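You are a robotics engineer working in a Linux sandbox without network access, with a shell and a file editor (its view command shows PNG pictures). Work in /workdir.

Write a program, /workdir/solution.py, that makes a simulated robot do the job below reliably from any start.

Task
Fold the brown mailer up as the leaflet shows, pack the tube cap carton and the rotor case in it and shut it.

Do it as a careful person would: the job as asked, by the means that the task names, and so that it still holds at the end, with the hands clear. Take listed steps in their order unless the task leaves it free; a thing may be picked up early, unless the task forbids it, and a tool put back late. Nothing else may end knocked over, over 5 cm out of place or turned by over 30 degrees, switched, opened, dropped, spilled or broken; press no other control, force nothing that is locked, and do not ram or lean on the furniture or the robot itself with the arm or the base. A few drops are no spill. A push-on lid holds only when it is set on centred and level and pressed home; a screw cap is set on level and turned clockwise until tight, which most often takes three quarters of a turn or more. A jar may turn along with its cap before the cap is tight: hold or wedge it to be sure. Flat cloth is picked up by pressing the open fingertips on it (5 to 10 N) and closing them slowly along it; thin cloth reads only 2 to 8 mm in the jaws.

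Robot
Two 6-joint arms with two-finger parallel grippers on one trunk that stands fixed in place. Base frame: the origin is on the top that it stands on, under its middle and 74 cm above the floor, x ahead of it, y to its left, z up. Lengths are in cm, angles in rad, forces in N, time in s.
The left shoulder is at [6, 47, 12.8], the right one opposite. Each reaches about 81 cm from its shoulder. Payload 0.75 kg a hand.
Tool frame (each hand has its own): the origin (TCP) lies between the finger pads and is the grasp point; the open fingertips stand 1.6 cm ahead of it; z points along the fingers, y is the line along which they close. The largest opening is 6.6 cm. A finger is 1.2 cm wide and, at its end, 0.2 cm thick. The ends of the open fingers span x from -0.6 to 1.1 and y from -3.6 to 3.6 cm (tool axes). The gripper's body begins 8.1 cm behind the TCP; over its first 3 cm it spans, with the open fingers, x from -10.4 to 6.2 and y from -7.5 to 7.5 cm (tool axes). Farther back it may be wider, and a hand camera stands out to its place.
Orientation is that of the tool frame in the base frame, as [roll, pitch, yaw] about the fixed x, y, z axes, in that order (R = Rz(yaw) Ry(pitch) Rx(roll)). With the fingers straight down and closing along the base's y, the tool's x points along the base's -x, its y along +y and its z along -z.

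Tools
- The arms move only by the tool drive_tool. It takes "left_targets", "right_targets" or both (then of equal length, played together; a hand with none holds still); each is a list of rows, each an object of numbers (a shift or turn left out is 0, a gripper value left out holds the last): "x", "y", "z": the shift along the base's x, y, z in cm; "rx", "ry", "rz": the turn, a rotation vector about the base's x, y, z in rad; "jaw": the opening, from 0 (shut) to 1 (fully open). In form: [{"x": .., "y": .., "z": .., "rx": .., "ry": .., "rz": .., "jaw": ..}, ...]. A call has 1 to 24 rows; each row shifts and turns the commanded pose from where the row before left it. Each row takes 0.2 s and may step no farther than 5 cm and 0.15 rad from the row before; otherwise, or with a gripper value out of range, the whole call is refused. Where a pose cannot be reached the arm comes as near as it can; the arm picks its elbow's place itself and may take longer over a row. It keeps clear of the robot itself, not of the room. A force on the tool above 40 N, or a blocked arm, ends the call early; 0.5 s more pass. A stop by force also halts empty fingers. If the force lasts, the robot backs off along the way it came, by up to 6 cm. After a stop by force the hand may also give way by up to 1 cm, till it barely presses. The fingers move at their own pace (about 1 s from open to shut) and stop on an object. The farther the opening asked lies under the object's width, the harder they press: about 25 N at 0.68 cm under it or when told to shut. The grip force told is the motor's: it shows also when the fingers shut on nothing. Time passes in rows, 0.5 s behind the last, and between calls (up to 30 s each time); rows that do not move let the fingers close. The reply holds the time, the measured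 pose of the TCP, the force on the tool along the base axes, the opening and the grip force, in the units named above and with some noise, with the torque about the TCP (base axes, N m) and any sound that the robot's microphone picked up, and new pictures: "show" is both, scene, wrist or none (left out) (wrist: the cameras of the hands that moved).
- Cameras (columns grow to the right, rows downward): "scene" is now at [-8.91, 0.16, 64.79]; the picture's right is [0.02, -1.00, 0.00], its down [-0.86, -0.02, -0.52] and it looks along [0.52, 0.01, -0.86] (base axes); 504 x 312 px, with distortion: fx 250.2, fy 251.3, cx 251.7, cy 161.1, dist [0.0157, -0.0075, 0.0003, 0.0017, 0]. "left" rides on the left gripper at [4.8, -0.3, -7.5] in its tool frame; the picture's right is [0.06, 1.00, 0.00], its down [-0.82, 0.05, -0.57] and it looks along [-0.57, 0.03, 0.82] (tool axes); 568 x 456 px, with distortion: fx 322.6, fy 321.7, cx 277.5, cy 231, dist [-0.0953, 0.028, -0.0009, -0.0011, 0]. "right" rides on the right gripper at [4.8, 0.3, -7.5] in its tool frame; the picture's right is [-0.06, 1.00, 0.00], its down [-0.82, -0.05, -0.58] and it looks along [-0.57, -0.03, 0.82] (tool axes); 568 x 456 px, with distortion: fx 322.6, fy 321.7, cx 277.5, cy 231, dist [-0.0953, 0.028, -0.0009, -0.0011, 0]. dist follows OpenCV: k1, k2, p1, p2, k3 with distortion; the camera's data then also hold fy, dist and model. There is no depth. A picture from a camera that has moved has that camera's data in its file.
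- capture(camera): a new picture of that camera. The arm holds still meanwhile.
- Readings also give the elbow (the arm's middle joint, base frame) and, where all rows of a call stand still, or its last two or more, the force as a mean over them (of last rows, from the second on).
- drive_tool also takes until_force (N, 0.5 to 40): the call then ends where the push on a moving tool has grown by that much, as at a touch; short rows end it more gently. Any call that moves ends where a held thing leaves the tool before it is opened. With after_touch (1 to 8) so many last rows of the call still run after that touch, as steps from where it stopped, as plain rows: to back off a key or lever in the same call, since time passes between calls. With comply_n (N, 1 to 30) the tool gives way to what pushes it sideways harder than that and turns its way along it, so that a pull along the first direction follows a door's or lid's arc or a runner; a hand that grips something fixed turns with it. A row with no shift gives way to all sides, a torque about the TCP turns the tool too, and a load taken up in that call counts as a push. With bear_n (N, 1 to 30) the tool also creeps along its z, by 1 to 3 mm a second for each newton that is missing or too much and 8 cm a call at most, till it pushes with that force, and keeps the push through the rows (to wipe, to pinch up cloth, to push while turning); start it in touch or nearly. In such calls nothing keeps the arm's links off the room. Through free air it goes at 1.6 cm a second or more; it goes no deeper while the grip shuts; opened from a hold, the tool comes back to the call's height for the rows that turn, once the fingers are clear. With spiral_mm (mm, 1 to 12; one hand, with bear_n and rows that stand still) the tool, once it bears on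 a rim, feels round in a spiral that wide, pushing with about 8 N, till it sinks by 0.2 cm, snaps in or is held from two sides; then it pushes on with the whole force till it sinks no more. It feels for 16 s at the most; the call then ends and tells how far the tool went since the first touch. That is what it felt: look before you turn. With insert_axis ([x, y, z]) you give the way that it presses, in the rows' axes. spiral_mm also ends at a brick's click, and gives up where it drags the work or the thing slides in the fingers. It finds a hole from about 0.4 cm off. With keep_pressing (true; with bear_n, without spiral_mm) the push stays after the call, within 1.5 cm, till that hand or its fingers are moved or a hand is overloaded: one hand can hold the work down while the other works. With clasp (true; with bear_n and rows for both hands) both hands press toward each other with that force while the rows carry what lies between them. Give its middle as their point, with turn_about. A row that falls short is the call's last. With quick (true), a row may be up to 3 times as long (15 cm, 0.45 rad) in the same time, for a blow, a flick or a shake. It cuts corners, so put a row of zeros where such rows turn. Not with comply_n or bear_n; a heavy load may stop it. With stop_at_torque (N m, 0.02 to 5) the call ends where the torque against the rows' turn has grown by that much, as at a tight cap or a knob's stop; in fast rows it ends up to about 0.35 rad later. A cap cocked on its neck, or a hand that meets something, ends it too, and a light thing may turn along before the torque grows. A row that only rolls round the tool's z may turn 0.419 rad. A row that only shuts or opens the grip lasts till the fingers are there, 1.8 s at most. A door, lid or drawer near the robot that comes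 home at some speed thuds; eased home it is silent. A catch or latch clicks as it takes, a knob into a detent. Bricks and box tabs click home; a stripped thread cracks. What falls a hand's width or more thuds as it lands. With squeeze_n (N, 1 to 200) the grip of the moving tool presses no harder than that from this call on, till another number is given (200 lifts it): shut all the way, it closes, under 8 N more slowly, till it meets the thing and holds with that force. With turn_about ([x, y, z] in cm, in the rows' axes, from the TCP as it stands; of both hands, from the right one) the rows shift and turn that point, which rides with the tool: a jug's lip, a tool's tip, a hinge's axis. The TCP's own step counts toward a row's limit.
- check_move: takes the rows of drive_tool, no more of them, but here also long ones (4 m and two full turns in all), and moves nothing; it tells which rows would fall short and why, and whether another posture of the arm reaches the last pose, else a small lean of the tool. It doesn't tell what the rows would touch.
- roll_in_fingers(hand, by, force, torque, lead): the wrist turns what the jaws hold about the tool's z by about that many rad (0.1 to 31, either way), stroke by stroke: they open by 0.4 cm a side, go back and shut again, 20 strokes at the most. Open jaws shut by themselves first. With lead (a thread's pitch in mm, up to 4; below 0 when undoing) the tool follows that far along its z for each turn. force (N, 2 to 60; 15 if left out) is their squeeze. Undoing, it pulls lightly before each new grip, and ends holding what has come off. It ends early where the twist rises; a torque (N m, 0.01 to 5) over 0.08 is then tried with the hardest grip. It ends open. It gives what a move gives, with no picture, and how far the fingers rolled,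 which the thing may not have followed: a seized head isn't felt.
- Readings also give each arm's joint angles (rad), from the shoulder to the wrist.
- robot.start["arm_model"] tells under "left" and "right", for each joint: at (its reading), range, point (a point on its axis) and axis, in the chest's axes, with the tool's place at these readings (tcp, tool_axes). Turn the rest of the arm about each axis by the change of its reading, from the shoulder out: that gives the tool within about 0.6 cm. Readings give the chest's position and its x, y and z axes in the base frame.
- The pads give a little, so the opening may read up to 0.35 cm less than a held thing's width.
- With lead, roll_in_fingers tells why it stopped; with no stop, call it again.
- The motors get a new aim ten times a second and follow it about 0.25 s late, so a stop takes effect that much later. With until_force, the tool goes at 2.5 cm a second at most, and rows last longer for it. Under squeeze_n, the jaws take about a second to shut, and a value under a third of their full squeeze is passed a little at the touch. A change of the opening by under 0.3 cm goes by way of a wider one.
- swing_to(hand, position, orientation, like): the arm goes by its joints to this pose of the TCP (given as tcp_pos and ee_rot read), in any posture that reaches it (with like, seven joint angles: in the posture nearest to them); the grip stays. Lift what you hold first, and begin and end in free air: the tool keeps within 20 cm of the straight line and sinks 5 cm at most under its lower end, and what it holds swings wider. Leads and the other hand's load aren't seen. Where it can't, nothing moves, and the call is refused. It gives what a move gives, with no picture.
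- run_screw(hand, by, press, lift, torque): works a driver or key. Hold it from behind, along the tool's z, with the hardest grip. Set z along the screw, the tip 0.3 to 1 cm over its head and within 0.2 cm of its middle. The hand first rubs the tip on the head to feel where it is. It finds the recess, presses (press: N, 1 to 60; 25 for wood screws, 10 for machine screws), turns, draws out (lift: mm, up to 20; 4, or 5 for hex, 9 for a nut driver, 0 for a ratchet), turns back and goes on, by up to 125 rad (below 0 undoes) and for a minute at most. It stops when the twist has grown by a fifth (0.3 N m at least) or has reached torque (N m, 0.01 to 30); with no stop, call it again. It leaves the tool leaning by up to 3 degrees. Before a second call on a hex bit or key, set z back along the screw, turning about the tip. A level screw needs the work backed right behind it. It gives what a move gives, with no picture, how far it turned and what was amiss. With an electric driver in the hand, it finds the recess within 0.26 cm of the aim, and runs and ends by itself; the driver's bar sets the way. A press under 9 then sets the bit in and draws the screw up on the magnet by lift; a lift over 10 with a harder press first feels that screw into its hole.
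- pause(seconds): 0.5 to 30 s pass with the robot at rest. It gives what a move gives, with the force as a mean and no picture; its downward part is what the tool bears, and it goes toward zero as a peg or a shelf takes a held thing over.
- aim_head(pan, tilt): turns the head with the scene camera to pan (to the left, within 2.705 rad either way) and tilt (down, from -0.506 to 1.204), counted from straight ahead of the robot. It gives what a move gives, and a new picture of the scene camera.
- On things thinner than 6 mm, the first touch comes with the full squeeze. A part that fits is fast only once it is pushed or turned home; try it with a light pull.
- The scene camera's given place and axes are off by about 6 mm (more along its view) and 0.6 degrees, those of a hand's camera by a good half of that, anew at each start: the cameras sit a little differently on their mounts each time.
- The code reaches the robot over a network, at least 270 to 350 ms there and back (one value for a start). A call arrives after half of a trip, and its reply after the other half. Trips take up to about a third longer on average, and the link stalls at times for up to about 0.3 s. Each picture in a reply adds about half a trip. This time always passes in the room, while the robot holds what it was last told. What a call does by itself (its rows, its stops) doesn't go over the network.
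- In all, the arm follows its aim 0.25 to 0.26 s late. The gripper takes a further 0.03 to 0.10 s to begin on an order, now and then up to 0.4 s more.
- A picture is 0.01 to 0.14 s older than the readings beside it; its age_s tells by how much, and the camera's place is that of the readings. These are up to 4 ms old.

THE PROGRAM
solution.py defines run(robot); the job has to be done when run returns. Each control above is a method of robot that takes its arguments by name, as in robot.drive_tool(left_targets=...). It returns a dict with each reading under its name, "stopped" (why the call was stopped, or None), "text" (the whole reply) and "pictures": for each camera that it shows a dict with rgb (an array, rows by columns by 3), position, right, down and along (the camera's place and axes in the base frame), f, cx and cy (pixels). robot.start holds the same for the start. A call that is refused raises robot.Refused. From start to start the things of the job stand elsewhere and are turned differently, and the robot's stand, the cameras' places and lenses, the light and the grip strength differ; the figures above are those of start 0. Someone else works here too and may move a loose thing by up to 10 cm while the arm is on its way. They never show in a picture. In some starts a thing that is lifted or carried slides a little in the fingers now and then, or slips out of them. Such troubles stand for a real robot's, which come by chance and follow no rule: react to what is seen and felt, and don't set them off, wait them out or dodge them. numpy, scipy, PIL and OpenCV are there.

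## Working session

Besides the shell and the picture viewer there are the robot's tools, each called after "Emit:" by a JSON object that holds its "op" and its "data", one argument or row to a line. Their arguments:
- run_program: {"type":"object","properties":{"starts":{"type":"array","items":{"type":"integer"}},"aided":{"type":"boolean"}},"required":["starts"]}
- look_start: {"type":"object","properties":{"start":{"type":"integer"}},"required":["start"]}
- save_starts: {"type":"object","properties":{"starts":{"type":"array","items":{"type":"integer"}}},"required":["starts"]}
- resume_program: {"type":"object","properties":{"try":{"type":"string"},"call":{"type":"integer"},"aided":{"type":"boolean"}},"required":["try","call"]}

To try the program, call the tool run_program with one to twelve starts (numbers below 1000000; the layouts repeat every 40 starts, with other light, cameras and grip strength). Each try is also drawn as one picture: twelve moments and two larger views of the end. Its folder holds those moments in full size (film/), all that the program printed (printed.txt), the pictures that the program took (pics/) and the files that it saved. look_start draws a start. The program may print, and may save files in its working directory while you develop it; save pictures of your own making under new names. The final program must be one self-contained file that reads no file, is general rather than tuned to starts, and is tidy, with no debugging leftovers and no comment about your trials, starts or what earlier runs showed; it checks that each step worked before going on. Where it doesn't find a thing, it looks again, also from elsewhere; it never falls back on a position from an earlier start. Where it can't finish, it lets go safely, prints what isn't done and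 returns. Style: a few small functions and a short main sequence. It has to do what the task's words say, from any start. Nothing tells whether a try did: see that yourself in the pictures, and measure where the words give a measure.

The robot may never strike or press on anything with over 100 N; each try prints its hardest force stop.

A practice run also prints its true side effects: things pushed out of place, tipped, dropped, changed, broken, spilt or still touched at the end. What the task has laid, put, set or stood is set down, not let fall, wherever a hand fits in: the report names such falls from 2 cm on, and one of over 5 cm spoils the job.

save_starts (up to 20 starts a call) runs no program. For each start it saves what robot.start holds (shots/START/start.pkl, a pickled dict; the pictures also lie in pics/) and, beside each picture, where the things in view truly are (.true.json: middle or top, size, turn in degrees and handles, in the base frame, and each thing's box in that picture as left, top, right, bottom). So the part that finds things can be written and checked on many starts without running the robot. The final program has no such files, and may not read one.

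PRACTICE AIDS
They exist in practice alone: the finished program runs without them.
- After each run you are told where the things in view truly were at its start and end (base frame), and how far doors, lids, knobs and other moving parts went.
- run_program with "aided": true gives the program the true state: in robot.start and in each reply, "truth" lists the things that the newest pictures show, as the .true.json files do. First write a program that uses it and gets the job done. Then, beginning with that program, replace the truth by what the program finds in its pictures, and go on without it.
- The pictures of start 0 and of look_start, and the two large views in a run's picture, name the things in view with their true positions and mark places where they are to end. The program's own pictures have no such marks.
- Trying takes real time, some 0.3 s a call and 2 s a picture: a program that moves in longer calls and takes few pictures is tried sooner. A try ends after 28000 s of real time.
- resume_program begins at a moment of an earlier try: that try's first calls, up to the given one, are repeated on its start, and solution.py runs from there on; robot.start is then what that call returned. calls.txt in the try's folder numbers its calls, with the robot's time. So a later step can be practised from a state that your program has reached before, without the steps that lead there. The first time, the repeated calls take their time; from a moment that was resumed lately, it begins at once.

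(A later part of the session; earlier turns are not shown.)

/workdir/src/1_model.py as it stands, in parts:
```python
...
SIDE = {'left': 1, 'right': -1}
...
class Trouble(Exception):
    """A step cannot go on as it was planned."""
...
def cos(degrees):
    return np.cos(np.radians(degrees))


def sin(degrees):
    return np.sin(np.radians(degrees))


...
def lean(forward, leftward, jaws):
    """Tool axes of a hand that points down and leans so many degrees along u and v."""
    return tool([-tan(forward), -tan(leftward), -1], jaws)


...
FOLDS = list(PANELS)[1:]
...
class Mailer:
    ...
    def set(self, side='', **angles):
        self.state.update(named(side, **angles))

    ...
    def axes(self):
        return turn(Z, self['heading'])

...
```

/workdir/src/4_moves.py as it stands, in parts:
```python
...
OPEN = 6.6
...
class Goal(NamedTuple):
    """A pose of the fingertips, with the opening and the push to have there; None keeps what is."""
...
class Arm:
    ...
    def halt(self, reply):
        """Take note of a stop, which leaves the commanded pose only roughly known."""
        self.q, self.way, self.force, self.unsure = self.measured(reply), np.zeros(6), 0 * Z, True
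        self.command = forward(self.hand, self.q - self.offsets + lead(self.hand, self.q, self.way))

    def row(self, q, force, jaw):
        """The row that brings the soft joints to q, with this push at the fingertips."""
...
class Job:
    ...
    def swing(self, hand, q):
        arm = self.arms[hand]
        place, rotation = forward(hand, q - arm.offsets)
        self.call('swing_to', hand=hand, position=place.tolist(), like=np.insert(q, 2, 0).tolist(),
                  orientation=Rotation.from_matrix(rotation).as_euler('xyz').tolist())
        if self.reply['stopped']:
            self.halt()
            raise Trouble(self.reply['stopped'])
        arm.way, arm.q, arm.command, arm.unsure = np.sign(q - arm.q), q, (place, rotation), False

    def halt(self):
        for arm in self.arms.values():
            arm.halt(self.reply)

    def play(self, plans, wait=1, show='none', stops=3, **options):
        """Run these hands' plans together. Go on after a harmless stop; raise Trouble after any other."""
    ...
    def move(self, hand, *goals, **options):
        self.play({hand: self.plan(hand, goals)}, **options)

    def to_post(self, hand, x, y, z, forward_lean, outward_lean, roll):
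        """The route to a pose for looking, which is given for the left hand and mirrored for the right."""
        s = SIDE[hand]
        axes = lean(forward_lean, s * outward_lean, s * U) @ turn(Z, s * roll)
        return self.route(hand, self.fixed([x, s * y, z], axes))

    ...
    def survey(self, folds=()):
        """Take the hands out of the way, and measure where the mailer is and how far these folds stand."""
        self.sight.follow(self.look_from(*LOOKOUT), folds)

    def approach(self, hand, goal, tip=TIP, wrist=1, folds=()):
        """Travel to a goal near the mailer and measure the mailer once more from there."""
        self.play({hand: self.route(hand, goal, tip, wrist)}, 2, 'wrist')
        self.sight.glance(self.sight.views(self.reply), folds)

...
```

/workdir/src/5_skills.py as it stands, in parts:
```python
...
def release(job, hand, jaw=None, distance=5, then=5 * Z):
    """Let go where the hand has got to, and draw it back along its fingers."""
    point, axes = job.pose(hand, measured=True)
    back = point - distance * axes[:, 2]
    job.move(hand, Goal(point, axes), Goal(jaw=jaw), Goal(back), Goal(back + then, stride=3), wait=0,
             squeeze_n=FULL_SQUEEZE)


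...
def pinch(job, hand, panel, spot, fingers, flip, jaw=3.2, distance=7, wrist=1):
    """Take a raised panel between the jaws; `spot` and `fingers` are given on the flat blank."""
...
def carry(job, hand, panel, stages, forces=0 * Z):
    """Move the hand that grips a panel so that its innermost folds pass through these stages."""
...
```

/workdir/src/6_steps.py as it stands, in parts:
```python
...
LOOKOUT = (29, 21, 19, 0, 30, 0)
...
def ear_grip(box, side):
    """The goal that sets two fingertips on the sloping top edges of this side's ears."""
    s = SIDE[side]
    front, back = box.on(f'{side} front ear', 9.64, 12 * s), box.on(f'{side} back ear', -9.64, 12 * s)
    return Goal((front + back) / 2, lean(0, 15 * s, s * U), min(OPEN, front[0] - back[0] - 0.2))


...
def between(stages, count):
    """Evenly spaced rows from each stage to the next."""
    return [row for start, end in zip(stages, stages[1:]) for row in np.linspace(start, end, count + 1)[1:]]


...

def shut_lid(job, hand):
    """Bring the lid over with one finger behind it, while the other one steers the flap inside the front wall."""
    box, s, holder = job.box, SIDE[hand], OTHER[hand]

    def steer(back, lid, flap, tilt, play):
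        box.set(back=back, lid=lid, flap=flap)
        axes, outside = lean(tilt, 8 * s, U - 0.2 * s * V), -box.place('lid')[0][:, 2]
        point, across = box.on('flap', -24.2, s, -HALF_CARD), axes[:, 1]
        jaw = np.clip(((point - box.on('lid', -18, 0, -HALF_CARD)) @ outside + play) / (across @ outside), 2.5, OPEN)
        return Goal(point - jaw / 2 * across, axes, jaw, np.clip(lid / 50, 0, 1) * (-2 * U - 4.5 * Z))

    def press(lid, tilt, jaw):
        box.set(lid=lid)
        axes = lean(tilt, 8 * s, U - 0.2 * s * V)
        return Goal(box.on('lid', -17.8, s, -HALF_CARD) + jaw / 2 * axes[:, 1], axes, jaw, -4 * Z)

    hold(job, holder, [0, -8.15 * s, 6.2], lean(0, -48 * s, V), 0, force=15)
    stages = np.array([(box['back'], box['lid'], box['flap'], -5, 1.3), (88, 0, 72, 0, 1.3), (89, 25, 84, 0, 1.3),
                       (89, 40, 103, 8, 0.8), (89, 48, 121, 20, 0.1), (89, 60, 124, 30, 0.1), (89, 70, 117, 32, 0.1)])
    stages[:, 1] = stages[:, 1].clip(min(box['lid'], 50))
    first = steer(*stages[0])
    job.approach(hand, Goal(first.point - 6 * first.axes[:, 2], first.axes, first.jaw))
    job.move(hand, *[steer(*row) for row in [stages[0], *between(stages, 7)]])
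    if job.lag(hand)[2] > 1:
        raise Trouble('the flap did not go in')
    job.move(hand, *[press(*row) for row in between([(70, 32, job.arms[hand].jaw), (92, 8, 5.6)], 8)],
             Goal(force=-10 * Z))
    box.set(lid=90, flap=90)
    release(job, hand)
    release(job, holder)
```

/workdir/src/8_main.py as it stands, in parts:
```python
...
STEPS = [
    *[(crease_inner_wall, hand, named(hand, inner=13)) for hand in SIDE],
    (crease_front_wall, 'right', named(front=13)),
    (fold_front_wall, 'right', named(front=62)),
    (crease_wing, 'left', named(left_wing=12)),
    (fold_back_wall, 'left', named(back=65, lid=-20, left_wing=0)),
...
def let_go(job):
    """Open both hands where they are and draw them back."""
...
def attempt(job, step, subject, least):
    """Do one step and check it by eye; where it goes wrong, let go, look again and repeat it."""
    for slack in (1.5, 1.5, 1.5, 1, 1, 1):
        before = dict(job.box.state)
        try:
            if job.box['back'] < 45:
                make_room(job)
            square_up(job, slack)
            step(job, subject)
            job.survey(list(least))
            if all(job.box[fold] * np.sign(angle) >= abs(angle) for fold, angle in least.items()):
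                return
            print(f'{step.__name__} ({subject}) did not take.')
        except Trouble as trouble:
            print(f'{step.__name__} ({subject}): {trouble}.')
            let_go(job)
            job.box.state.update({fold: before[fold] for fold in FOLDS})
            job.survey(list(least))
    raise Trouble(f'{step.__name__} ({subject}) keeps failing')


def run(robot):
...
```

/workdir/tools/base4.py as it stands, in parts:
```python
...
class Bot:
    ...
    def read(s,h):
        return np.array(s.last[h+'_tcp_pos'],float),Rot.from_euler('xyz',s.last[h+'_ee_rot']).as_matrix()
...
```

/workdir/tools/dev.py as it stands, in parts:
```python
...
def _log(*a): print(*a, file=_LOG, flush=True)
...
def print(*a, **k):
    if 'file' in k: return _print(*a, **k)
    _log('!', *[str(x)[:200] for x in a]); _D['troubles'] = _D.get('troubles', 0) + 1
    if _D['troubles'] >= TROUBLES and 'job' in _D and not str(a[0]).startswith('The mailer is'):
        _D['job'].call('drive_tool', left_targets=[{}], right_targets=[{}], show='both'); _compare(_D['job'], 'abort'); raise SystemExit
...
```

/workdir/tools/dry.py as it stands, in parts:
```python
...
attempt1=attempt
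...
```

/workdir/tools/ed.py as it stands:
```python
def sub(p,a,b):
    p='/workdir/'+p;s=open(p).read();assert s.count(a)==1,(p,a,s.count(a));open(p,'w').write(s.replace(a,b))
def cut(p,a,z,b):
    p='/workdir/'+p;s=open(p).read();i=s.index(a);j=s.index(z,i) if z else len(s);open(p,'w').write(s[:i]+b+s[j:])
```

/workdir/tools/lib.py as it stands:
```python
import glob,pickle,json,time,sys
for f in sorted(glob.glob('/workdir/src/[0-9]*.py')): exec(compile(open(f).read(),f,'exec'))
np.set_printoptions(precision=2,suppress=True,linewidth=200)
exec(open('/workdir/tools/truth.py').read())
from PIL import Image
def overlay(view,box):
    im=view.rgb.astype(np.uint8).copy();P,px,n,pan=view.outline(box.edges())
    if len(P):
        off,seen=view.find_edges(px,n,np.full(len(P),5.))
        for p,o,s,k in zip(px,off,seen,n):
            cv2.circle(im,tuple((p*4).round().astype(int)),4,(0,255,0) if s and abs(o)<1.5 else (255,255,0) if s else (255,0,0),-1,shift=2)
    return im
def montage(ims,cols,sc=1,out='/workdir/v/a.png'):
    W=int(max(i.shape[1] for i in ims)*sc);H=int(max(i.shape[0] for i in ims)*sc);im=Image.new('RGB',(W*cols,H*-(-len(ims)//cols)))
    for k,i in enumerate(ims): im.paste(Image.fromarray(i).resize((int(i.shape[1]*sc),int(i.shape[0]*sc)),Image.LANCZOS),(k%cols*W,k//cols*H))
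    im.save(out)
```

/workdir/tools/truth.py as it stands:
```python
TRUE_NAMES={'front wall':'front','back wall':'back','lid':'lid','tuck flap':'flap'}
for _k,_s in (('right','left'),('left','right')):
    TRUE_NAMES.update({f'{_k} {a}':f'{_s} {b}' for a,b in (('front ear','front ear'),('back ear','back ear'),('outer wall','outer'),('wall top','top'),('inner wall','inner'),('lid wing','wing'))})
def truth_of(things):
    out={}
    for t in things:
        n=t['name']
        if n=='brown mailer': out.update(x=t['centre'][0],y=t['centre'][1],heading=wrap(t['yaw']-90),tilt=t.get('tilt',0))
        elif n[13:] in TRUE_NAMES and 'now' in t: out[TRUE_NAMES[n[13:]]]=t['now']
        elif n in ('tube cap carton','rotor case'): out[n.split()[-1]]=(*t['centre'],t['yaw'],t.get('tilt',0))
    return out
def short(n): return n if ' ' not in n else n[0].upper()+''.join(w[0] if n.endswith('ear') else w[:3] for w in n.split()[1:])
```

```bash
cd /workdir; cat tools/dry.py; cat tools/ed.py; cat tools/build.py
```

```text
"""kinematic dry run of src/*: dry.py [layout] [-v] [dx,dy,dheading offset from the station]"""
exec(open('/workdir/tools/lib.py').read())
from scipy.spatial import cKDTree
def hand_points(w):
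    g=lambda x,y,z,n:np.stack(np.meshgrid(*[np.linspace(a,b,k) for (a,b),k in zip((x,y,z),n)]),-1).reshape(-1,3)
    f=np.array([(x*(.6+.29*d),s*(w/2+y*(.2+.36*d)),1.6-d) for d in np.arange(0,7.7,.5) for x in (-1,0,1) for y in (0,1) for s in (-1,1)])
    body=np.vstack([g((-3,3),(-7.5,7.5),(-11.1,-8.1),(5,11,3)),g((3,6.2),(-2.2,2.2),(-10.5,-7.5),(3,4,3)),g((-12,-3),(-2.5,2.5),(-15,-10),(7,4,4)),g((-3,3),(-3,3),(-22,-11),(3,3,6))])
    return f,body
def panel_dist(box,name,X):
    R,t=box.place(name);L=(box.from_base(X)-t)@R;a=PANELS[name][2];d=np.roll(a,-1,0)-a
    r=L[:,None,:2]-a;k=np.clip((r*d).sum(-1)/(d*d).sum(-1),0,1);e=norm(r-k[...,None]*d,axis=-1).min(1)
    ins=(((a[:,1]>L[:,1,None])!=(a[:,1]+d[:,1]>L[:,1,None]))&(r[...,0]<d[:,0]*r[...,1]/(d[:,1]+1e-12))).sum(1)%2==1
    return np.hypot(np.where(ins,0,e),L[:,2]-.15)-.15
args=[a for a in sys.argv[1:] if a[0]!='-' or ',' in a];FAST='-f' in sys.argv
class Stub:
    class Refused(Exception): pass
    def __init__(s,start): s.start=start;s.t=0;s.calls=0;s.q={h:read_joints(start,h) for h in SIDE};s.w=dict.fromkeys(SIDE,6.6)
    def reply(s):
        r=dict(s.start);r.update(t=s.t,stopped=None,text='heard: click',pictures={});s.calls+=1
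        for h,q in s.q.items():
            p,R=forward(h,q);r[h+'_tcp_pos']=p;r[h+'_ee_rot']=Rotation.from_matrix(R).as_euler('xyz');r[h+'_joint angles']=np.insert(q,2,0);r[h+'_grip_width']=max(s.w[h],HELD[h])
        return r
    def aim_head(s,**k): return s.reply()
    def swing_to(s,hand,position,orientation,like):
        q=np.delete(like,2);P=np.array([forward(hand,x)[0] for x in np.linspace(s.q[hand],q,20)]);sink=min(P[0,2],P[-1,2])-P[:,2].min();off=norm(np.cross(P-P[0],unit(P[-1]-P[0]+1e-9)),axis=1).max();SWINGS.append((hand,s.q[hand],q,sink,off));print('SWING sinks',sink,'off',off) if sink>3 or off>16 else None;check({hand:[(x,0,s.w[hand]) for x in np.linspace(s.q[hand],q,20)]},'swing');s.q[hand]=q;s.t+=3;return s.reply()
    def drive_tool(s,**kw):
        for h in SIDE:
            if h+'_targets' in kw: n=len(kw[h+'_targets']);s.q[h]=JOB.arms[h].q;s.w[h]=JOB.arms[h].jaw
        s.t+=.2*n+.9;return s.reply()
SWINGS=[];HELD=dict.fromkeys(SIDE,.25);PREV={}
def pts(h,q,w):
    p,R=forward(h,q);return [x@R.T+p for x in hand_points(max(w,HELD[h]))]
def check(plans,tag=''):
    global PREV
    A0,A1=PREV or dict(JOB.box.state),dict(JOB.box.state);PREV=A1;g=Mailer();names=[];f=sys._getframe(1)
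    while f:
        if f.f_code.co_name not in ('play','move','play2','attempt','run','<module>','call','swing_to','route','<dictcomp>','<genexpr>','grip2','one'): names.append(f'{f.f_code.co_name}:{f.f_lineno}')
        f=f.f_back
    if len(plans)==1 and A0!=A1 and not FAST:
        o=OTHER[list(plans)[0]];plans={**plans,o:[(stub.q[o],0,stub.w[o])]*len(plans[OTHER[o]])}
    for h,P in plans.items():
        m={};o=OTHER[h]
        for i,(q,F,w) in enumerate(P):
            k=(i+1)/len(P);g.state={n:A0[n]+(A1[n]-A0[n])*k for n in A1};fi,body=pts(h,q,w);W=np.vstack([fi,body])
            c={'table':body[:,2].min(),'post':np.hypot(*W.T[:2]).min()-4.5,'base':norm(W[:,:2]-shoulder(h)[:2],axis=1).min()-6,'q5':abs(q[4])*4.5+9*(tag=='swing'),'lim':10*min((q-LIMITS[:,0]).min(),(LIMITS[:,1]-q).min())}
            if not FAST:
                qo,_,wo=plans[o][min(i,len(plans[o])-1)] if o in plans else (stub.q[o],0,stub.w[o])
                c['hand']=cKDTree(np.vstack(pts(o,qo,wo))).query(W)[0].min()-.5
                for n in PANELS:
                    if g.on(n,*PANELS[n][2].mean(0))[2]>.5:
                        c['B:'+short(n)]=panel_dist(g,n,body).min()
                        if tag or names[0][:4] in ('appr','look','carr') and 'carry:' not in names[0]: c['f:'+short(n)]=panel_dist(g,n,fi).min()
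            for n,x in c.items(): m[n]=min(m.get(n,99),x)
        bad={n:round(float(x),1) for n,x in m.items() if x<1}
        if bad or '-v' in sys.argv: print(f'{stub.t:.0f}',tag,'<'.join(names[:3]),h[0],str(bad).replace("'",''))
play1=Job.play
def play2(job,plans,*a,**k): check(plans);return play1(job,plans,*a,**k)
Job.play=play2
def grip2(job,hand,least=.1,most=.7,*a,**k):
    job.move(hand,Goal(jaw=0),wait=3);HELD[hand]=least+.9 if len(a)>1 else most-.45;job.reply=stub.reply()
Job.grip=grip2
row1=Arm.row
def row2(arm,q,F,jaw):
    if jaw>HELD[arm.hand]: HELD[arm.hand]=.25
    return row1(arm,q,F,jaw)
Arm.row=row2
Sight.views=lambda s,r:[None]
Sight.follow=Sight.glance=lambda *a:None
def cal(s,shots): list(shots);s.errors=np.zeros(30);JOB.box.set(x=T['x'],y=T['y'],heading=T['heading']);return True
Sight.calibrate=cal
def spot_item(v,name,near=None): return 1,(np.array([*T[name][:2],0,T[name][3]]) if near is None else near)
put1=put
def put(job,hand,name,place,*a,**k):
    print('   put',name,T[name][:2],'->',place[:2]) if name not in job.packed and place[2]==0 else None
    T[name]=(*place[:3],place[3]);return put1(job,hand,name,place,*a,**k)
pull1=pull_clear
def pull_clear(job,hand,place):
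    n=min(SIZES,key=lambda n:norm(np.array(T[n][:2])-place[:2]));a=unit(min(place[:2]-COLUMNS,key=norm));print('   pull',n,place[:2]);pull1(job,hand,place);T[n]=(*(place[:2]+5.5*a),0,T[n][3])
init1=Job.__init__
def init2(job,r):
    global JOB;JOB=job;init1(job,r)
Job.__init__=init2
attempt1=attempt
def attempt(job,step,subject,least):
    if '-q' not in sys.argv: print('==',step.__name__,subject,f'{stub.t:.0f}s',stub.calls)
    if len(args)>1:
        globals()['square_up']=globals()['make_room']=lambda *j:None;job.box.set(**dict(zip(('x','y','heading'),np.array([UPRIGHT_X if job.box['back']>45 else LIFTING_X if job.box['front']>61 else FLAT_X,0,0])+eval(args[1]))))
    if '-s' in sys.argv and step is crease_front_wall: raise SystemExit
    attempt1(job,step,subject,least)
for L in (eval(f'[{args[0]}]') if args else [37]):
    start=pickle.load(open(f'/workdir/shots/{L}/start.pkl','rb'));T={}
    for c in ('left','right','scene'): T.update(truth_of(json.load(open(f'/workdir/shots/{L}/pics/000_{c}.true.json'))['things']))
    stub=Stub(start);PREV={};print('layout',L)
    try: run(stub)
    except SystemExit: pass
    if '-q' not in sys.argv: print(f'{stub.t:.0f}s',stub.calls,'calls')
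def sub(p,a,b):
    p='/workdir/'+p;s=open(p).read();assert s.count(a)==1,(p,a,s.count(a));open(p,'w').write(s.replace(a,b))
def cut(p,a,z,b):
    p='/workdir/'+p;s=open(p).read();i=s.index(a);j=s.index(z,i) if z else len(s);open(p,'w').write(s[:i]+b+s[j:])
"""build.py final | dev [last=K] [spy=1,2] [from=RUN:STEP]"""
import sys,glob,pickle,base64
src=''.join(open(f).read() for f in sorted(glob.glob('/workdir/src/[0-9]*.py')))
if sys.argv[1]=='dev':
    o=dict(a.split('=') for a in sys.argv[2:]);first=0;state=None
    if 'weak' in o: src=src.replace('FULL_SQUEEZE = 200','FULL_SQUEEZE = '+o['weak'])
    if 'from' in o:
        run,k=o['from'].split(':');first=int(k);d=glob.glob(f'/workdir/runs/{run}*')[0];f=open(d+'/state.pkl','rb')
        while True:
            kk,calls,S=pickle.load(f)
            if kk==first: break
        state=base64.b64encode(pickle.dumps(S)).decode();print('resume',d.split('/')[-1],'call',calls)
    src+='\n\n'+open('/workdir/tools/truth.py').read()+f"FINE={o.get('fine',0)}\nTROUBLES,FIRST,LAST,SPY,STATE={o.get('troubles',2)},{first},{o.get('last',99)},[{o.get('spy','')}],{state!r}\n"+open('/workdir/tools/dev.py').read()
    if 'extra' in o: src+=open(o['extra']).read()
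open('/workdir/solution.py','w').write(src);print(len(src.split('\n')),'lines')
```

```bash
cd /workdir; python3 - <<'EOF'
exec(open('tools/ed.py').read())
sub('src/6_steps.py',"lean(0, 15 * s, s * U), min(OPEN","lean(0, 24 * s, s * U), min(OPEN")
sub('src/6_steps.py',"@ outside + play) / (across @ outside)","@ outside - play) / (across @ outside)")
sub('src/6_steps.py','''    stages = np.array([(box['back'], box['lid'], box['flap'], -5, 1.3), (88, 0, 72, 0, 1.3), (89, 25, 84, 0, 1.3),
                       (89, 40, 103, 8, 0.8), (89, 48, 121, 20, 0.1), (89, 60, 124, 30, 0.1), (89, 70, 117, 32, 0.1)])
    stages[:, 1] = stages[:, 1].clip(min(box['lid'], 50))
    first = steer(*stages[0])
    job.approach(hand, Goal(first.point - 6 * first.axes[:, 2], first.axes, first.jaw))
    job.move(hand, *[steer(*row) for row in [stages[0], *between(stages, 7)]])
''','''    if box['lid'] > 10:
        open_lid(job, hand)
    first = steer(box['back'], box['lid'], box['flap'], -5, 1.3)
    job.approach(hand, Goal(first.point - 6 * first.axes[:, 2], first.axes, first.jaw), folds=['lid', 'flap'])
    stages = [(box['back'], box['lid'], box['flap'], -5, 1.3), *[row for row in CLOSING if row[1] > box['lid'] + 8]]
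    job.move(hand, *[steer(*row) for row in [stages[0], *between(stages, 7)]])
''')
sub('src/6_steps.py','''def shut_lid(job, hand):
''','''def open_lid(job, hand):
    """Take a lid whose flap has missed the mailer back, and bend the flap anew."""
    s = SIDE[hand]
    pinch(job, hand, 'flap', (-24, 5 * s), [sin(15), -s * cos(15), 0], s, jaw=5, distance=10, wrist=-1)
    carry(job, hand, 'flap', [(-55, 128), (-20, 66)])
    release(job, hand, 2.5, 9, then=3 * s * V)
    job.play({hand: job.to_post(hand, *LOOKOUT)}, 0)


# The angles of the back wall, the lid, the flap and the hand while the lid shuts, and the rear finger's gap to it.
CLOSING = [(88, 0, 72, 0, 1.3), (89, 25, 84, 0, 1.3), (89, 40, 103, 8, 0.8), (89, 48, 121, 20, 0.1),
           (89, 60, 124, 30, 0.1), (89, 70, 117, 32, 0.1)]


def shut_lid(job, hand):
''')
cut('src/8_main.py','''            job.survey(list(least))
            if all(''','''    raise Trouble(f'{step.__name__} ({subject}) keeps''','''            job.survey(list(least))
        except Trouble as trouble:
            print(f'{step.__name__} ({subject}): {trouble}.')
            let_go(job)
            job.box.state.update({fold: before[fold] for fold in FOLDS})
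            job.survey(list(least))
            if not least:
                continue
        if all(job.box[fold] * np.sign(angle) >= abs(angle) for fold, angle in least.items()):
            return
        print(f'{step.__name__} ({subject}) did not take.')
''')
sub('src/4_moves.py','''                self.halt()
                if not stops or''','''                self.halt()
                if not stopped:  # a row that only falls short leaves the pushes on
                    for hand, arm in self.arms.items():
                        arm.row(arm.q, rest[hand][0][1], arm.jaw)
                if not stops or''')
EOF
cat > v/retry.py <<'EOF'
import re
s=open('/workdir/tools/dry.py').read()
s=s.replace("    attempt1(job,step,subject,least)","    if step is shut_lid: job.box.set(lid=float(LID),flap=float(FLAP));globals()['PREV']={}\n    attempt1(job,step,subject,least)")
import os
LID,FLAP=os.environ['LF'].split(',')
exec(s)
EOF
for lf in 54,47 70,70 30,55; do LF=$lf python3 v/retry.py 37 2>&1 | awk '/== shut_lid/{p=1} p' | cut -c1-200; done
```

```text
== shut_lid right 786s 293
SWING sinks 0.0 off 24.494302891039567
The mailer is folded, packed and shut.
854s 314 calls
== shut_lid right 786s 293
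SWING sinks 0.0 off 25.27278147628097
796  approach:173<pinch:115<open_lid:246 r {table: -8.7}
801  pinch:116<open_lid:246<shut_lid:275 r {table: -8.5}
803  pinch:117<open_lid:246<shut_lid:275 r {table: -6.7}
804  carry:133<open_lid:247<shut_lid:275 r {table: -5.1}
The mailer is folded, packed and shut.
855s 314 calls
== shut_lid right 786s 293
786  approach:173<hold:12<shut_lid:273 l {f:lid: 0.5, f:Lwin: 0.6}
SWING sinks 0.0 off 23.859282712777595
The mailer is folded, packed and shut.
852s 314 calls
```

```bash
cd /workdir; cp src/6_steps.py v/6.bak; for v in "-s -1" "-s 1" "s 1"; do set -- $v; cp v/6.bak src/6_steps.py; sed -i "s/0\], s, jaw=5, distance=10, wrist=-1)/0], $1, jaw=5, distance=10, wrist=$2)/" src/6_steps.py; for lf in 54,47 70,70 25,55; do echo "-- flip $1 wrist $2 $lf"; LF=$lf python3 v/retry.py 37 2>&1 | awk '/== shut_lid/{p=1;next} p' | grep -v -E "calls$|mailer is" | cut -c1-160 | head -5; done; done; cp v/6.bak src/6_steps.py
```

```text
-- flip -s wrist -1 54,47
SWING sinks 0.0 off 24.494302891039567
-- flip -s wrist -1 70,70
SWING sinks 0.0 off 25.27278147628097
796  approach:173<pinch:115<open_lid:246 r {table: -4.4}
801  pinch:116<open_lid:246<shut_lid:275 r {table: -4.2}
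803  pinch:117<open_lid:246<shut_lid:275 r {table: -2.5}
804  carry:133<open_lid:247<shut_lid:275 r {table: -1.5}
-- flip -s wrist -1 25,55
786  approach:173<hold:12<shut_lid:273 l {f:lid: 0.9, f:Lwin: 0.7}
SWING sinks 0.0 off 23.64064781620264
-- flip -s wrist 1 54,47
-- flip -s wrist 1 70,70
793  approach:173<pinch:115<open_lid:246 r {table: -4.4}
803  pinch:116<open_lid:246<shut_lid:275 r {table: -4.2}
806  pinch:117<open_lid:246<shut_lid:275 r {table: -2.5}
807  carry:133<open_lid:247<shut_lid:275 r {table: -1.5}
-- flip -s wrist 1 25,55
786  approach:173<hold:12<shut_lid:273 l {f:lid: 0.9, f:Lwin: 0.7}
-- flip s wrist 1 54,47
-- flip s wrist 1 70,70
793  approach:173<pinch:115<open_lid:246 r {table: -8.7}
798  pinch:116<open_lid:246<shut_lid:275 r {table: -8.5}
800  pinch:117<open_lid:246<shut_lid:275 r {table: -6.7}
802  carry:133<open_lid:247<shut_lid:275 r {table: -5.1}
-- flip s wrist 1 25,55
786  approach:173<hold:12<shut_lid:273 l {f:lid: 0.9, f:Lwin: 0.7}
```

```bash
cd /workdir; for v in "0 -s" "-10 -s" "-10 s"; do set -- $v; cp v/6.bak src/6_steps.py; sed -i "s/\[sin(15), -s \* cos(15), 0\], s, jaw=5, distance=10, wrist=-1)/[sin($1), -s * cos($1), 0], $2, jaw=5, distance=10)/" src/6_steps.py; for lf in 54,47 70,70 15,55; do for off in 0,0,0 2,2,8 -2,-2,-8; do echo "-- slant $1 flip $2 $lf $off"; LF=$lf python3 v/retry.py 37 $off 2>&1 | awk '/== shut_lid/{p=1;next} p' | grep -v -E "calls$|mailer is|hold:12" | cut -c1-160 | head -3; done; done; done; cp v/6.bak src/6_steps.py
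```

```text
-- slant 0 flip -s 54,47 0,0,0
-- slant 0 flip -s 54,47 2,2,8
-- slant 0 flip -s 54,47 -2,-2,-8
shut_lid (right): the right hand cannot reach.
shut_lid (right) did not take.
shut_lid (right): the right hand cannot reach.
-- slant 0 flip -s 70,70 0,0,0
742  approach:173<pinch:115<open_lid:246 r {table: -0.0}
753  pinch:116<open_lid:246<shut_lid:275 r {table: -0.0}
755  pinch:117<open_lid:246<shut_lid:275 r {table: -0.0}
-- slant 0 flip -s 70,70 2,2,8
-- slant 0 flip -s 70,70 -2,-2,-8
744  approach:173<pinch:115<open_lid:246 r {table: -0.0}
755  pinch:116<open_lid:246<shut_lid:275 r {table: -0.0}
757  pinch:117<open_lid:246<shut_lid:275 r {table: -0.0}
-- slant 0 flip -s 15,55 0,0,0
-- slant 0 flip -s 15,55 2,2,8
-- slant 0 flip -s 15,55 -2,-2,-8
shut_lid (right): the right hand cannot reach.
shut_lid (right) did not take.
shut_lid (right): the right hand cannot reach.
-- slant -10 flip -s 54,47 0,0,0
755  carry:133<open_lid:247<shut_lid:275 r {lim: 0.0}
-- slant -10 flip -s 54,47 2,2,8
-- slant -10 flip -s 54,47 -2,-2,-8
shut_lid (right): the right hand cannot reach.
shut_lid (right) did not take.
shut_lid (right): the right hand cannot reach.
-- slant -10 flip -s 70,70 0,0,0
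756  carry:133<open_lid:247<shut_lid:275 r {lim: 0.0}
-- slant -10 flip -s 70,70 2,2,8
-- slant -10 flip -s 70,70 -2,-2,-8
shut_lid (right): the right hand cannot reach.
763  look_from:164<survey:169 r {f:flap: 0.6}
shut_lid (right) did not take.
-- slant -10 flip -s 15,55 0,0,0
755  carry:133<open_lid:247<shut_lid:275 r {lim: 0.0}
-- slant -10 flip -s 15,55 2,2,8
-- slant -10 flip -s 15,55 -2,-2,-8
shut_lid (right): the right hand cannot reach.
shut_lid (right) did not take.
shut_lid (right): the right hand cannot reach.
-- slant -10 flip s 54,47 0,0,0
750  carry:133<open_lid:247<shut_lid:275 r {lim: 0.0}
-- slant -10 flip s 54,47 2,2,8
-- slant -10 flip s 54,47 -2,-2,-8
shut_lid (right): the right hand cannot reach.
757  look_from:164<survey:169 r {f:flap: 0.4}
shut_lid (right) did not take.
-- slant -10 flip s 70,70 0,0,0
742  approach:173<pinch:115<open_lid:246 r {table: -0.7}
747  pinch:116<open_lid:246<shut_lid:275 r {table: -2.0}
749  pinch:117<open_lid:246<shut_lid:275 r {table: -2.0}
-- slant -10 flip s 70,70 2,2,8
-- slant -10 flip s 70,70 -2,-2,-8
744  approach:173<pinch:115<open_lid:246 r {table: -0.7}
749  pinch:116<open_lid:246<shut_lid:275 r {table: -2.0}
752  pinch:117<open_lid:246<shut_lid:275 r {table: -2.0}
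-- slant -10 flip s 15,55 0,0,0
750  carry:133<open_lid:247<shut_lid:275 r {lim: 0.0}
-- slant -10 flip s 15,55 2,2,8
-- slant -10 flip s 15,55 -2,-2,-8
shut_lid (right): the right hand cannot reach.
shut_lid (right) did not take.
shut_lid (right): the right hand cannot reach.
```

```bash
cd /workdir; sed -i "s/\[sin(15), -s \* cos(15), 0\], s, jaw=5, distance=10, wrist=-1)/[sin(15), -s * cos(15), 0], -s, jaw=5, distance=10)/; s/\[(-55, 128), (-20, 66)\]/[(-45, 128), (-12, 66)]/" src/6_steps.py; for lf in 54,47 60,55 15,55; do for off in 0,0,0 2,2,8 -2,-2,-8 -2,2,8 2,-2,-8; do echo "-- $lf $off"; LF=$lf python3 v/retry.py 37 $off 2>&1 | awk '/== shut_lid/{p=1;next} p' | grep -v -E "calls$|mailer is|hold:12" | cut -c1-160 | head -3; done; done; python3 tools/dry.py 37 -q | cut -c1-170 | head -30
```

```text
-- 54,47 0,0,0
-- 54,47 2,2,8
-- 54,47 -2,-2,-8
-- 54,47 -2,2,8
-- 54,47 2,-2,-8
-- 60,55 0,0,0
742  approach:173<pinch:115<open_lid:246 r {table: -0.8}
752  pinch:116<open_lid:246<shut_lid:275 r {table: -0.7}
754  pinch:117<open_lid:246<shut_lid:275 r {table: 0.3}
-- 60,55 2,2,8
-- 60,55 -2,-2,-8
744  approach:173<pinch:115<open_lid:246 r {table: -0.8}
754  pinch:116<open_lid:246<shut_lid:275 r {table: -0.7}
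756  pinch:117<open_lid:246<shut_lid:275 r {table: 0.3}
-- 60,55 -2,2,8
747  approach:173<pinch:115<open_lid:246 r {table: -0.8}
757  pinch:116<open_lid:246<shut_lid:275 r {table: -0.7}
759  pinch:117<open_lid:246<shut_lid:275 r {table: 0.3}
-- 60,55 2,-2,-8
741  approach:173<pinch:115<open_lid:246 r {table: -0.8}
751  pinch:116<open_lid:246<shut_lid:275 r {table: -0.7}
753  pinch:117<open_lid:246<shut_lid:275 r {table: 0.3}
-- 15,55 0,0,0
-- 15,55 2,2,8
-- 15,55 -2,-2,-8
-- 15,55 -2,2,8
-- 15,55 2,-2,-8
layout 37
257  carry:133<fold_back_wall:86 l {table: 0.7}
271  carry:133<fold_back_wall:89 l {B:Linn: 0.5}
SWING sinks 0.0 off 16.413051983206685
303  carry:133<fold_ears:102 l {B:lid: 0.5}
371  carry:133<fold_ears:102 r {B:lid: 0.5}
459  carry:133<raise_side:124 l {B:Linn: 0.8}
543  carry:133<raise_side:124 r {B:front: 0.3, B:back: 0.8, B:lid: 0.7, B:Rwin: 0.9, B:Rinn: 0.8}
SWING sinks 0.0 off 16.3467165911674
661  fold_wing:236 l {B:Lwin: 1.0}
681  pinch:116<pinch_front:149<hold_front:153 l {B:Lwin: 0.7}
683  pinch:117<pinch_front:149<hold_front:153 l {B:Lwin: 0.7}
685  carry:133<hold_front:154<fold_wing:228 l {B:Lwin: 0.7}
693  carry:133<fold_wing:231 l {B:Lwin: 0.7}
SWING sinks 0.0 off 16.346716590500485
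710  fold_wing:236 r {B:Rwin: 1.0}
717  release:22<fold_wing:239 l {B:Lwin: 0.7}
719  release:22<fold_wing:240 l {B:Lwin: 0.7}
The mailer is folded, packed and shut.
```

```bash
cd /workdir; python3 - <<'EOF'
exec(open('tools/ed.py').read())
sub('src/6_steps.py','''    s = SIDE[hand]
    pinch(job, hand, 'flap', (-24, 5 * s), [sin(15), -s * cos(15), 0], -s, jaw=5, distance=10)
''','''    s, slant = SIDE[hand], np.interp(job.box['lid'] + job.box['flap'], [100, 125], [15, 0])
    pinch(job, hand, 'flap', (-24, 5 * s), [sin(slant), -s * cos(slant), 0], -s, jaw=5, distance=10)
''')
EOF
cat > tools/x_sabotage.py <<'EOF'

_shut0 = shut_lid
def _shut(job, hand):
    first = not _D.get('shut'); _D['shut'] = True; keep = list(CLOSING)
    if first and int(abs(job.robot.start['left_tcp_pos'][0]) * 100) % 4 == 0:
        _log('   SABOTAGE'); CLOSING[:] = [(*r[:4], -r[4]) for r in keep]
    try: _shut0(job, hand)
    finally: CLOSING[:] = keep
_shut.__name__ = 'shut_lid'
STEPS[-1] = (_shut, *STEPS[-1][1:])
EOF
tail -12 tools/dev.py; python3 tools/build.py dev spy=17 troubles=7 extra=tools/x_sabotage.py
```

```text
_calibrate0 = calibrate
def calibrate(job):
    _D['job'] = job
    if not STATE: return _calibrate0(job)
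    S = pickle.loads(base64.b64decode(STATE)); job.box.state.update(S['box']); job.packed = S['packed']; _D.update(S['D'], troubles=0)
    job.sight.errors, job.sight.table, job.sight.covariance = S['errors'], S['table'], np.zeros((len(S['errors']) + len(S['box']),) * 2)
    for h, a in job.arms.items(): vars(a).update(S['arms'][h])
_run0 = run
def run(robot):
    try: _run0(robot)
    except SystemExit: pass
    _log('== end', time.strftime('%H:%M:%S'))
1557 lines
```

Emit:
{"op": "run_program", "data": {
  "starts": [72,74,75,76,77,78,79,40,41,42,44,55],
  "aided": true
}}

```text
start 72: the program ran to its end; ended at 1176 s after 403 calls; force stops 0; side effects: none; picture: runs/079_start72/film.png
truly, at the start (base frame, cm): brown mailer middle [16.1, 1.9, 0.2], turned 64.0 degrees; tube cap carton middle [17.7, 32.0, 0.9], turned 79.0 degrees; brown mailer inside top [15.8, 2.1, 0.3], turned 64.0 degrees; rotor case middle [20.7, -35.1, 0.9], turned -106.0 degrees; brown mailer front wall middle [23.4, -1.6, 0.2], turned to 0.0 degrees (shut 90.0, open 0.0); brown mailer left front ear middle [18.8, -10.8, 0.2], turned to -0.0 degrees (shut 90.0, open 0.0); brown mailer right front ear middle [27.7, 7.7, 0.2], turned to -0.0 degrees (shut 90.0, open 0.0); brown mailer right inner wall middle [23.9, 17.9, 0.2], turned to -0.0 degrees (shut 90.0, open 0.0); brown mailer right wall top middle [22.5, 15.1, 0.2], turned to -0.0 degrees (shut 90.0, open 0.0); brown mailer right outer wall middle [21.1, 12.1, 0.2], turned to -0.0 degrees (shut 90.0, open 0.0); brown mailer left outer wall middle [11.2, -8.2, 0.2], turned to -0.0 degrees (shut 90.0, open 0.0); brown mailer left wall top middle [9.8, -11.2, 0.2], turned to -0.0 degrees (shut 90.0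, open 0.0); brown mailer right back ear middle [13.4, 14.6, 0.2], turned to 0.0 degrees (shut 90.0, open 0.0); brown mailer left inner wall middle [8.4, -14.1, 0.2], turned to -0.0 degrees (shut 90.0, open 0.0); brown mailer back wall middle [8.8, 5.5, 0.2], turned to -0.0 degrees (shut 90.0, open 0.0); brown mailer left back ear middle [4.5, -3.8, 0.2], turned to 0.0 degrees (shut 90.0, open 0.0)
truly, at the end (base frame, cm): brown mailer middle [25.2, -0.6, 0.2], turned 101.0 degrees; rotor case middle [24.5, -4.1, 1.2], turned -170.0 degrees; brown mailer right wall top middle [23.7, 7.3, 6.1], turned to 88.1 degrees (shut 90.0, open 0.0); brown mailer right outer wall middle [23.7, 7.6, 3.1], turned to 89.5 degrees (shut 90.0, open 0.0); brown mailer right lid wing middle [24.1, 6.6, 7.4], turned to 89.2 degrees (shut 90.0, open 0.0); brown mailer lid middle [24.2, -0.8, 9.1], turned to 50.7 degrees (shut 90.0, open 0.0); brown mailer back wall middle [20.2, -1.5, 3.1], turned to 91.3 degrees (shut 90.0, open 0.0); brown mailer front wall middle [30.2, 0.3, 3.1], turned to 90.9 degrees (shut 90.0, open 0.0); brown mailer tuck flap middle [30.5, 0.4, 11.7], turned to 47.9 degrees (shut 90.0, open 0.0); brown mailer left lid wing middle [26.8, -7.5, 7.5], turned to 93.4 degrees (shut 90.0, open 0.0); brown mailer left wall top middle [26.7, -8.5, 6.1], turned to 82.6 degrees (shut 90.0, open 0.0); brown mailer left outer wall middle [26.7, -8.8, 3.1], turned to 89.6 degrees (shut 90.0, open 0.0)
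truly, parts that move: brown mailer front wall turns from 90 (shut) to 0 (open) degrees: 0 at the start, 0 to 122 on the way, 90.9 at the end; brown mailer left front ear turns from 90 (shut) to 0 (open) degrees: -0 at the start, -2.3 to 144.1 on the way, 89.5 at the end; brown mailer right front ear turns from 90 (shut) to 0 (open) degrees: -0 at the start, -0.3 to 144.5 on the way, 89.4 at the end; brown mailer right inner wall turns from 90 (shut) to 0 (open) degrees: -0 at the start, -0 to 102.9 on the way, 91.2 at the end; brown mailer right wall top turns from 90 (shut) to 0 (open) degrees: -0 at the start, -3.1 to 99.3 on the way, 88.1 at the end; brown mailer right outer wall turns from 90 (shut) to 0 (open) degrees: -0 at the start, -0.2 to 90.5 on the way, 89.5 at the end; brown mailer left outer wall turns from 90 (shut) to 0 (open) degrees: -0 at the start, -3.5 to 90.4 on the way, 89.6 at the end; brown mailer left wall top turns from 90 (shut) to 0 (open) degrees: -0 at the start, -2.2 to 97.6 on the way, 82.6 at the end

start 74: the program ran to its end; ended at 1104 s after 367 calls; force stops 0; side effects: none; picture: runs/079_start74/film.png
truly, at the start (base frame, cm): brown mailer middle [18.2, 4.6, 0.2], turned 109.0 degrees; tube cap carton middle [26.4, 34.4, 0.9], turned -163.0 degrees; brown mailer inside top [17.9, 4.5, 0.3], turned 109.0 degrees; rotor case middle [12.7, -32.2, 0.9], turned -144.0 degrees; brown mailer left front ear middle [29.1, -2.5, 0.2], turned to -0.0 degrees (shut 90.0, open 0.0); brown mailer left wall top middle [23.0, -9.2, 0.2], turned to -0.0 degrees (shut 90.0, open 0.0); brown mailer left inner wall middle [24.0, -12.2, 0.2], turned to -0.0 degrees (shut 90.0, open 0.0); brown mailer left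 outer wall middle [21.9, -6.1, 0.2], turned to -0.0 degrees (shut 90.0, open 0.0); brown mailer right front ear middle [22.5, 16.9, 0.2], turned to -0.0 degrees (shut 90.0, open 0.0); brown mailer front wall middle [25.9, 7.2, 0.2], turned to 0.0 degrees (shut 90.0, open 0.0); brown mailer left back ear middle [14.0, -7.6, 0.2], turned to 0.0 degrees (shut 90.0, open 0.0); brown mailer right outer wall middle [14.6, 15.3, 0.2], turned to -0.0 degrees (shut 90.0, open 0.0); brown mailer right wall top middle [13.5, 18.4, 0.2], turned to -0.0 degrees (shut 90.0, open 0.0); brown mailer right inner wall middle [12.5, 21.5, 0.2], turned to -0.0 degrees (shut 90.0, open 0.0); brown mailer back wall middle [10.6, 2.0, 0.2], turned to -0.0 degrees (shut 90.0, open 0.0); brown mailer left lid wing middle [6.1, -9.4, 0.2], turned to 0.0 degrees (shut 90.0, open 0.0)
truly, at the end (base frame, cm): brown mailer middle [24.9, 0.3, 0.2], turned 91.0 degrees; tube cap carton middle [24.8, 2.9, 1.2], turned -180.0 degrees; brown mailer inside top [24.5, 0.3, 0.3], turned 91.0 degrees; rotor case middle [8.1, -38.8, 0.9], turned -143.0 degrees; brown mailer right lid wing middle [18.7, 7.4, 11.5], turned to 90.0 degrees (shut 90.0, open 0.0); brown mailer left lid wing middle [19.0, -7.0, 11.5], turned to 90.4 degrees (shut 90.0, open 0.0); brown mailer right wall top middle [24.8, 8.4, 6.0], turned to 93.4 degrees (shut 90.0, open 0.0); brown mailer left wall top middle [25.1, -7.7, 6.0], turned to 91.8 degrees (shut 90.0, open 0.0); brown mailer tuck flap middle [15.8, 0.2, 16.9], turned to 59.9 degrees (shut 90.0, open 0.0); brown mailer right outer wall middle [24.7, 8.7, 3.1], turned to 89.5 degrees (shut 90.0, open 0.0); brown mailer right front ear middle [27.6, 8.4, 2.9],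 turned to 89.4 degrees (shut 90.0, open 0.0); brown mailer left outer wall middle [25.1, -8.0, 3.1], turned to 89.5 degrees (shut 90.0, open 0.0); brown mailer right inner wall middle [24.8, 8.0, 3.1], turned to 85.8 degrees (shut 90.0, open 0.0); brown mailer left front ear middle [27.9, -7.6, 2.9], turned to 89.4 degrees (shut 90.0, open 0.0); brown mailer left inner wall middle [25.1, -7.3, 3.2], turned to 87.5 degrees (shut 90.0, open 0.0); brown mailer right back ear middle [21.8, 8.3, 3.0], turned to 89.4 degrees (shut 90.0, open 0.0)
truly, parts that move: brown mailer left front ear turns from 90 (shut) to 0 (open) degrees: -0 at the start, -0.8 to 143.8 on the way, 89.4 at the end; brown mailer left wall top turns from 90 (shut) to 0 (open) degrees: -0 at the start, -1 to 95.1 on the way, 91.8 at the end; brown mailer left inner wall turns from 90 (shut) to 0 (open) degrees: -0 at the start, -0 to 109.7 on the way, 87.5 at the end; brown mailer left outer wall turns from 90 (shut) to 0 (open) degrees: -0 at the start, -1.4 to 90.4 on the way, 89.5 at the end; brown mailer right front ear turns from 90 (shut) to 0 (open) degrees: -0 at the start, -1.1 to 144.3 on the way, 89.4 at the end; brown mailer front wall turns from 90 (shut) to 0 (open) degrees: 0 at the start, 0 to 124.6 on the way, 90.4 at the end; brown mailer left back ear turns from 90 (shut) to 0 (open) degrees: 0 at the start, -5.2 to 145.1 on the way, 89.4 at the end; brown mailer right outer wall turns from 90 (shut) to 0 (open) degrees: -0 at the start, -0.2 to 90.5 on the way, 89.5 at the end

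start 75: the program ran to its end; ended at 988 s after 320 calls; force stops 0; side effects: none; picture: runs/079_start75/film.png
truly, at the start (base frame, cm): brown mailer middle [14.5, 2.4, 0.2], turned 112.0 degrees; tube cap carton middle [18.9, 39.1, 0.9], turned -10.0 degrees; brown mailer inside top [14.1, 2.2, 0.3], turned 112.0 degrees; rotor case middle [8.4, -27.0, 0.9], turned -113.0 degrees; brown mailer left front ear middle [25.8, -4.1, 0.2], turned to -0.0 degrees (shut 90.0, open 0.0); brown mailer left wall top middle [20.0, -11.1, 0.2], turned to -0.0 degrees (shut 90.0, open 0.0); brown mailer left inner wall middle [21.3, -14.1, 0.2], turned to -0.0 degrees (shut 90.0, open 0.0); brown mailer left outer wall middle [18.8, -8.1, 0.2], turned to -0.0 degrees (shut 90.0, open 0.0); brown mailer front wall middle [22.0, 5.4, 0.2], turned to 0.0 degrees (shut 90.0, open 0.0); brown mailer left back ear middle [11.0, -10.1, 0.2], turned to 0.0 degrees (shut 90.0, open 0.0); brown mailer right front ear middle [18.0, 14.9, 0.2], turned to -0.0 degrees (shut 90.0, open 0.0); brown mailer back wall middle [7.0, -0.7, 0.2], turned to -0.0 degrees (shut 90.0, open 0.0); brown mailer right outer wall middle [10.2, 12.8, 0.2], turned to -0.0 degrees (shut 90.0, open 0.0); brown mailer left lid wing middle [3.2, -12.4, 0.2], turned to 0.0 degrees (shut 90.0, open 0.0); brown mailer right wall top middle [9.0, 15.9, 0.2], turned to -0.0 degrees (shut 90.0, open 0.0); brown mailer right inner wall middle [7.7, 18.8, 0.2], turned to -0.0 degrees (shut 90.0, open 0.0)
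truly, at the end (base frame, cm): brown mailer left wall top middle [27.4, -8.5, 6.1], turned to 81.1 degrees (shut 90.0, open 0.0); brown mailer right wall top middle [26.4, 7.5, 6.1], turned to 88.5 degrees (shut 90.0, open 0.0); brown mailer left outer wall middle [27.4, -8.8, 3.1], turned to 89.6 degrees (shut 90.0, open 0.0); brown mailer left inner wall middle [27.4, -8.1, 3.3], turned to 98.1 degrees (shut 90.0, open 0.0); brown mailer left lid wing middle [27.2, -7.6, 3.7], turned to 92.6 degrees (shut 90.0, open 0.0); brown mailer right outer wall middle [26.4, 7.9, 3.1], turned to 89.5 degrees (shut 90.0, open 0.0); brown mailer right lid wing middle [26.4, 6.7, 3.7], turned to 89.7 degrees (shut 90.0, open 0.0); brown mailer right inner wall middle [26.4, 7.1, 3.2], turned to 90.8 degrees (shut 90.0, open 0.0); brown mailer lid middle [26.9, -0.5, 5.8], turned to 91.3 degrees (shut 90.0, open 0.0); brown mailer front wall middle [32.1, -0.2, 3.1], turned to 89.1 degrees (shut 90.0, open 0.0); brown mailer tuck flap middle [31.8, -0.2, 3.0], turned to 88.3 degrees (shut 90.0, open 0.0); brown mailer back wall middle [21.8, -0.8, 3.1], turned to 91.3 degrees (shut 90.0, open 0.0)
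truly, parts that move: brown mailer left front ear turns from 90 (shut) to 0 (open) degrees: -0 at the start, -1.8 to 143.6 on the way, 89.4 at the end; brown mailer left wall top turns from 90 (shut) to 0 (open) degrees: -0 at the start, -2.8 to 91.8 on the way, 81.1 at the end; brown mailer left inner wall turns from 90 (shut) to 0 (open) degrees: -0 at the start, -0 to 109.6 on the way, 98.1 at the end; brown mailer left outer wall turns from 90 (shut) to 0 (open) degrees: -0 at the start, -1 to 90.4 on the way, 89.6 at the end; brown mailer front wall turns from 90 (shut) to 0 (open) degrees: 0 at the start, 0 to 124.2 on the way, 89.1 at the end; brown mailer left back ear turns from 90 (shut) to 0 (open) degrees: 0 at the start, -5.4 to 139.7 on the way, 89.4 at the end; brown mailer right front ear turns from 90 (shut) to 0 (open) degrees: -0 at the start, -0.2 to 144.6 on the way, 89.9 at the end; brown mailer back wall turns from 90 (shut) to 0 (open) degrees: -0 at the start, -0.1 to 91.3 on the way, 91.3 at the end

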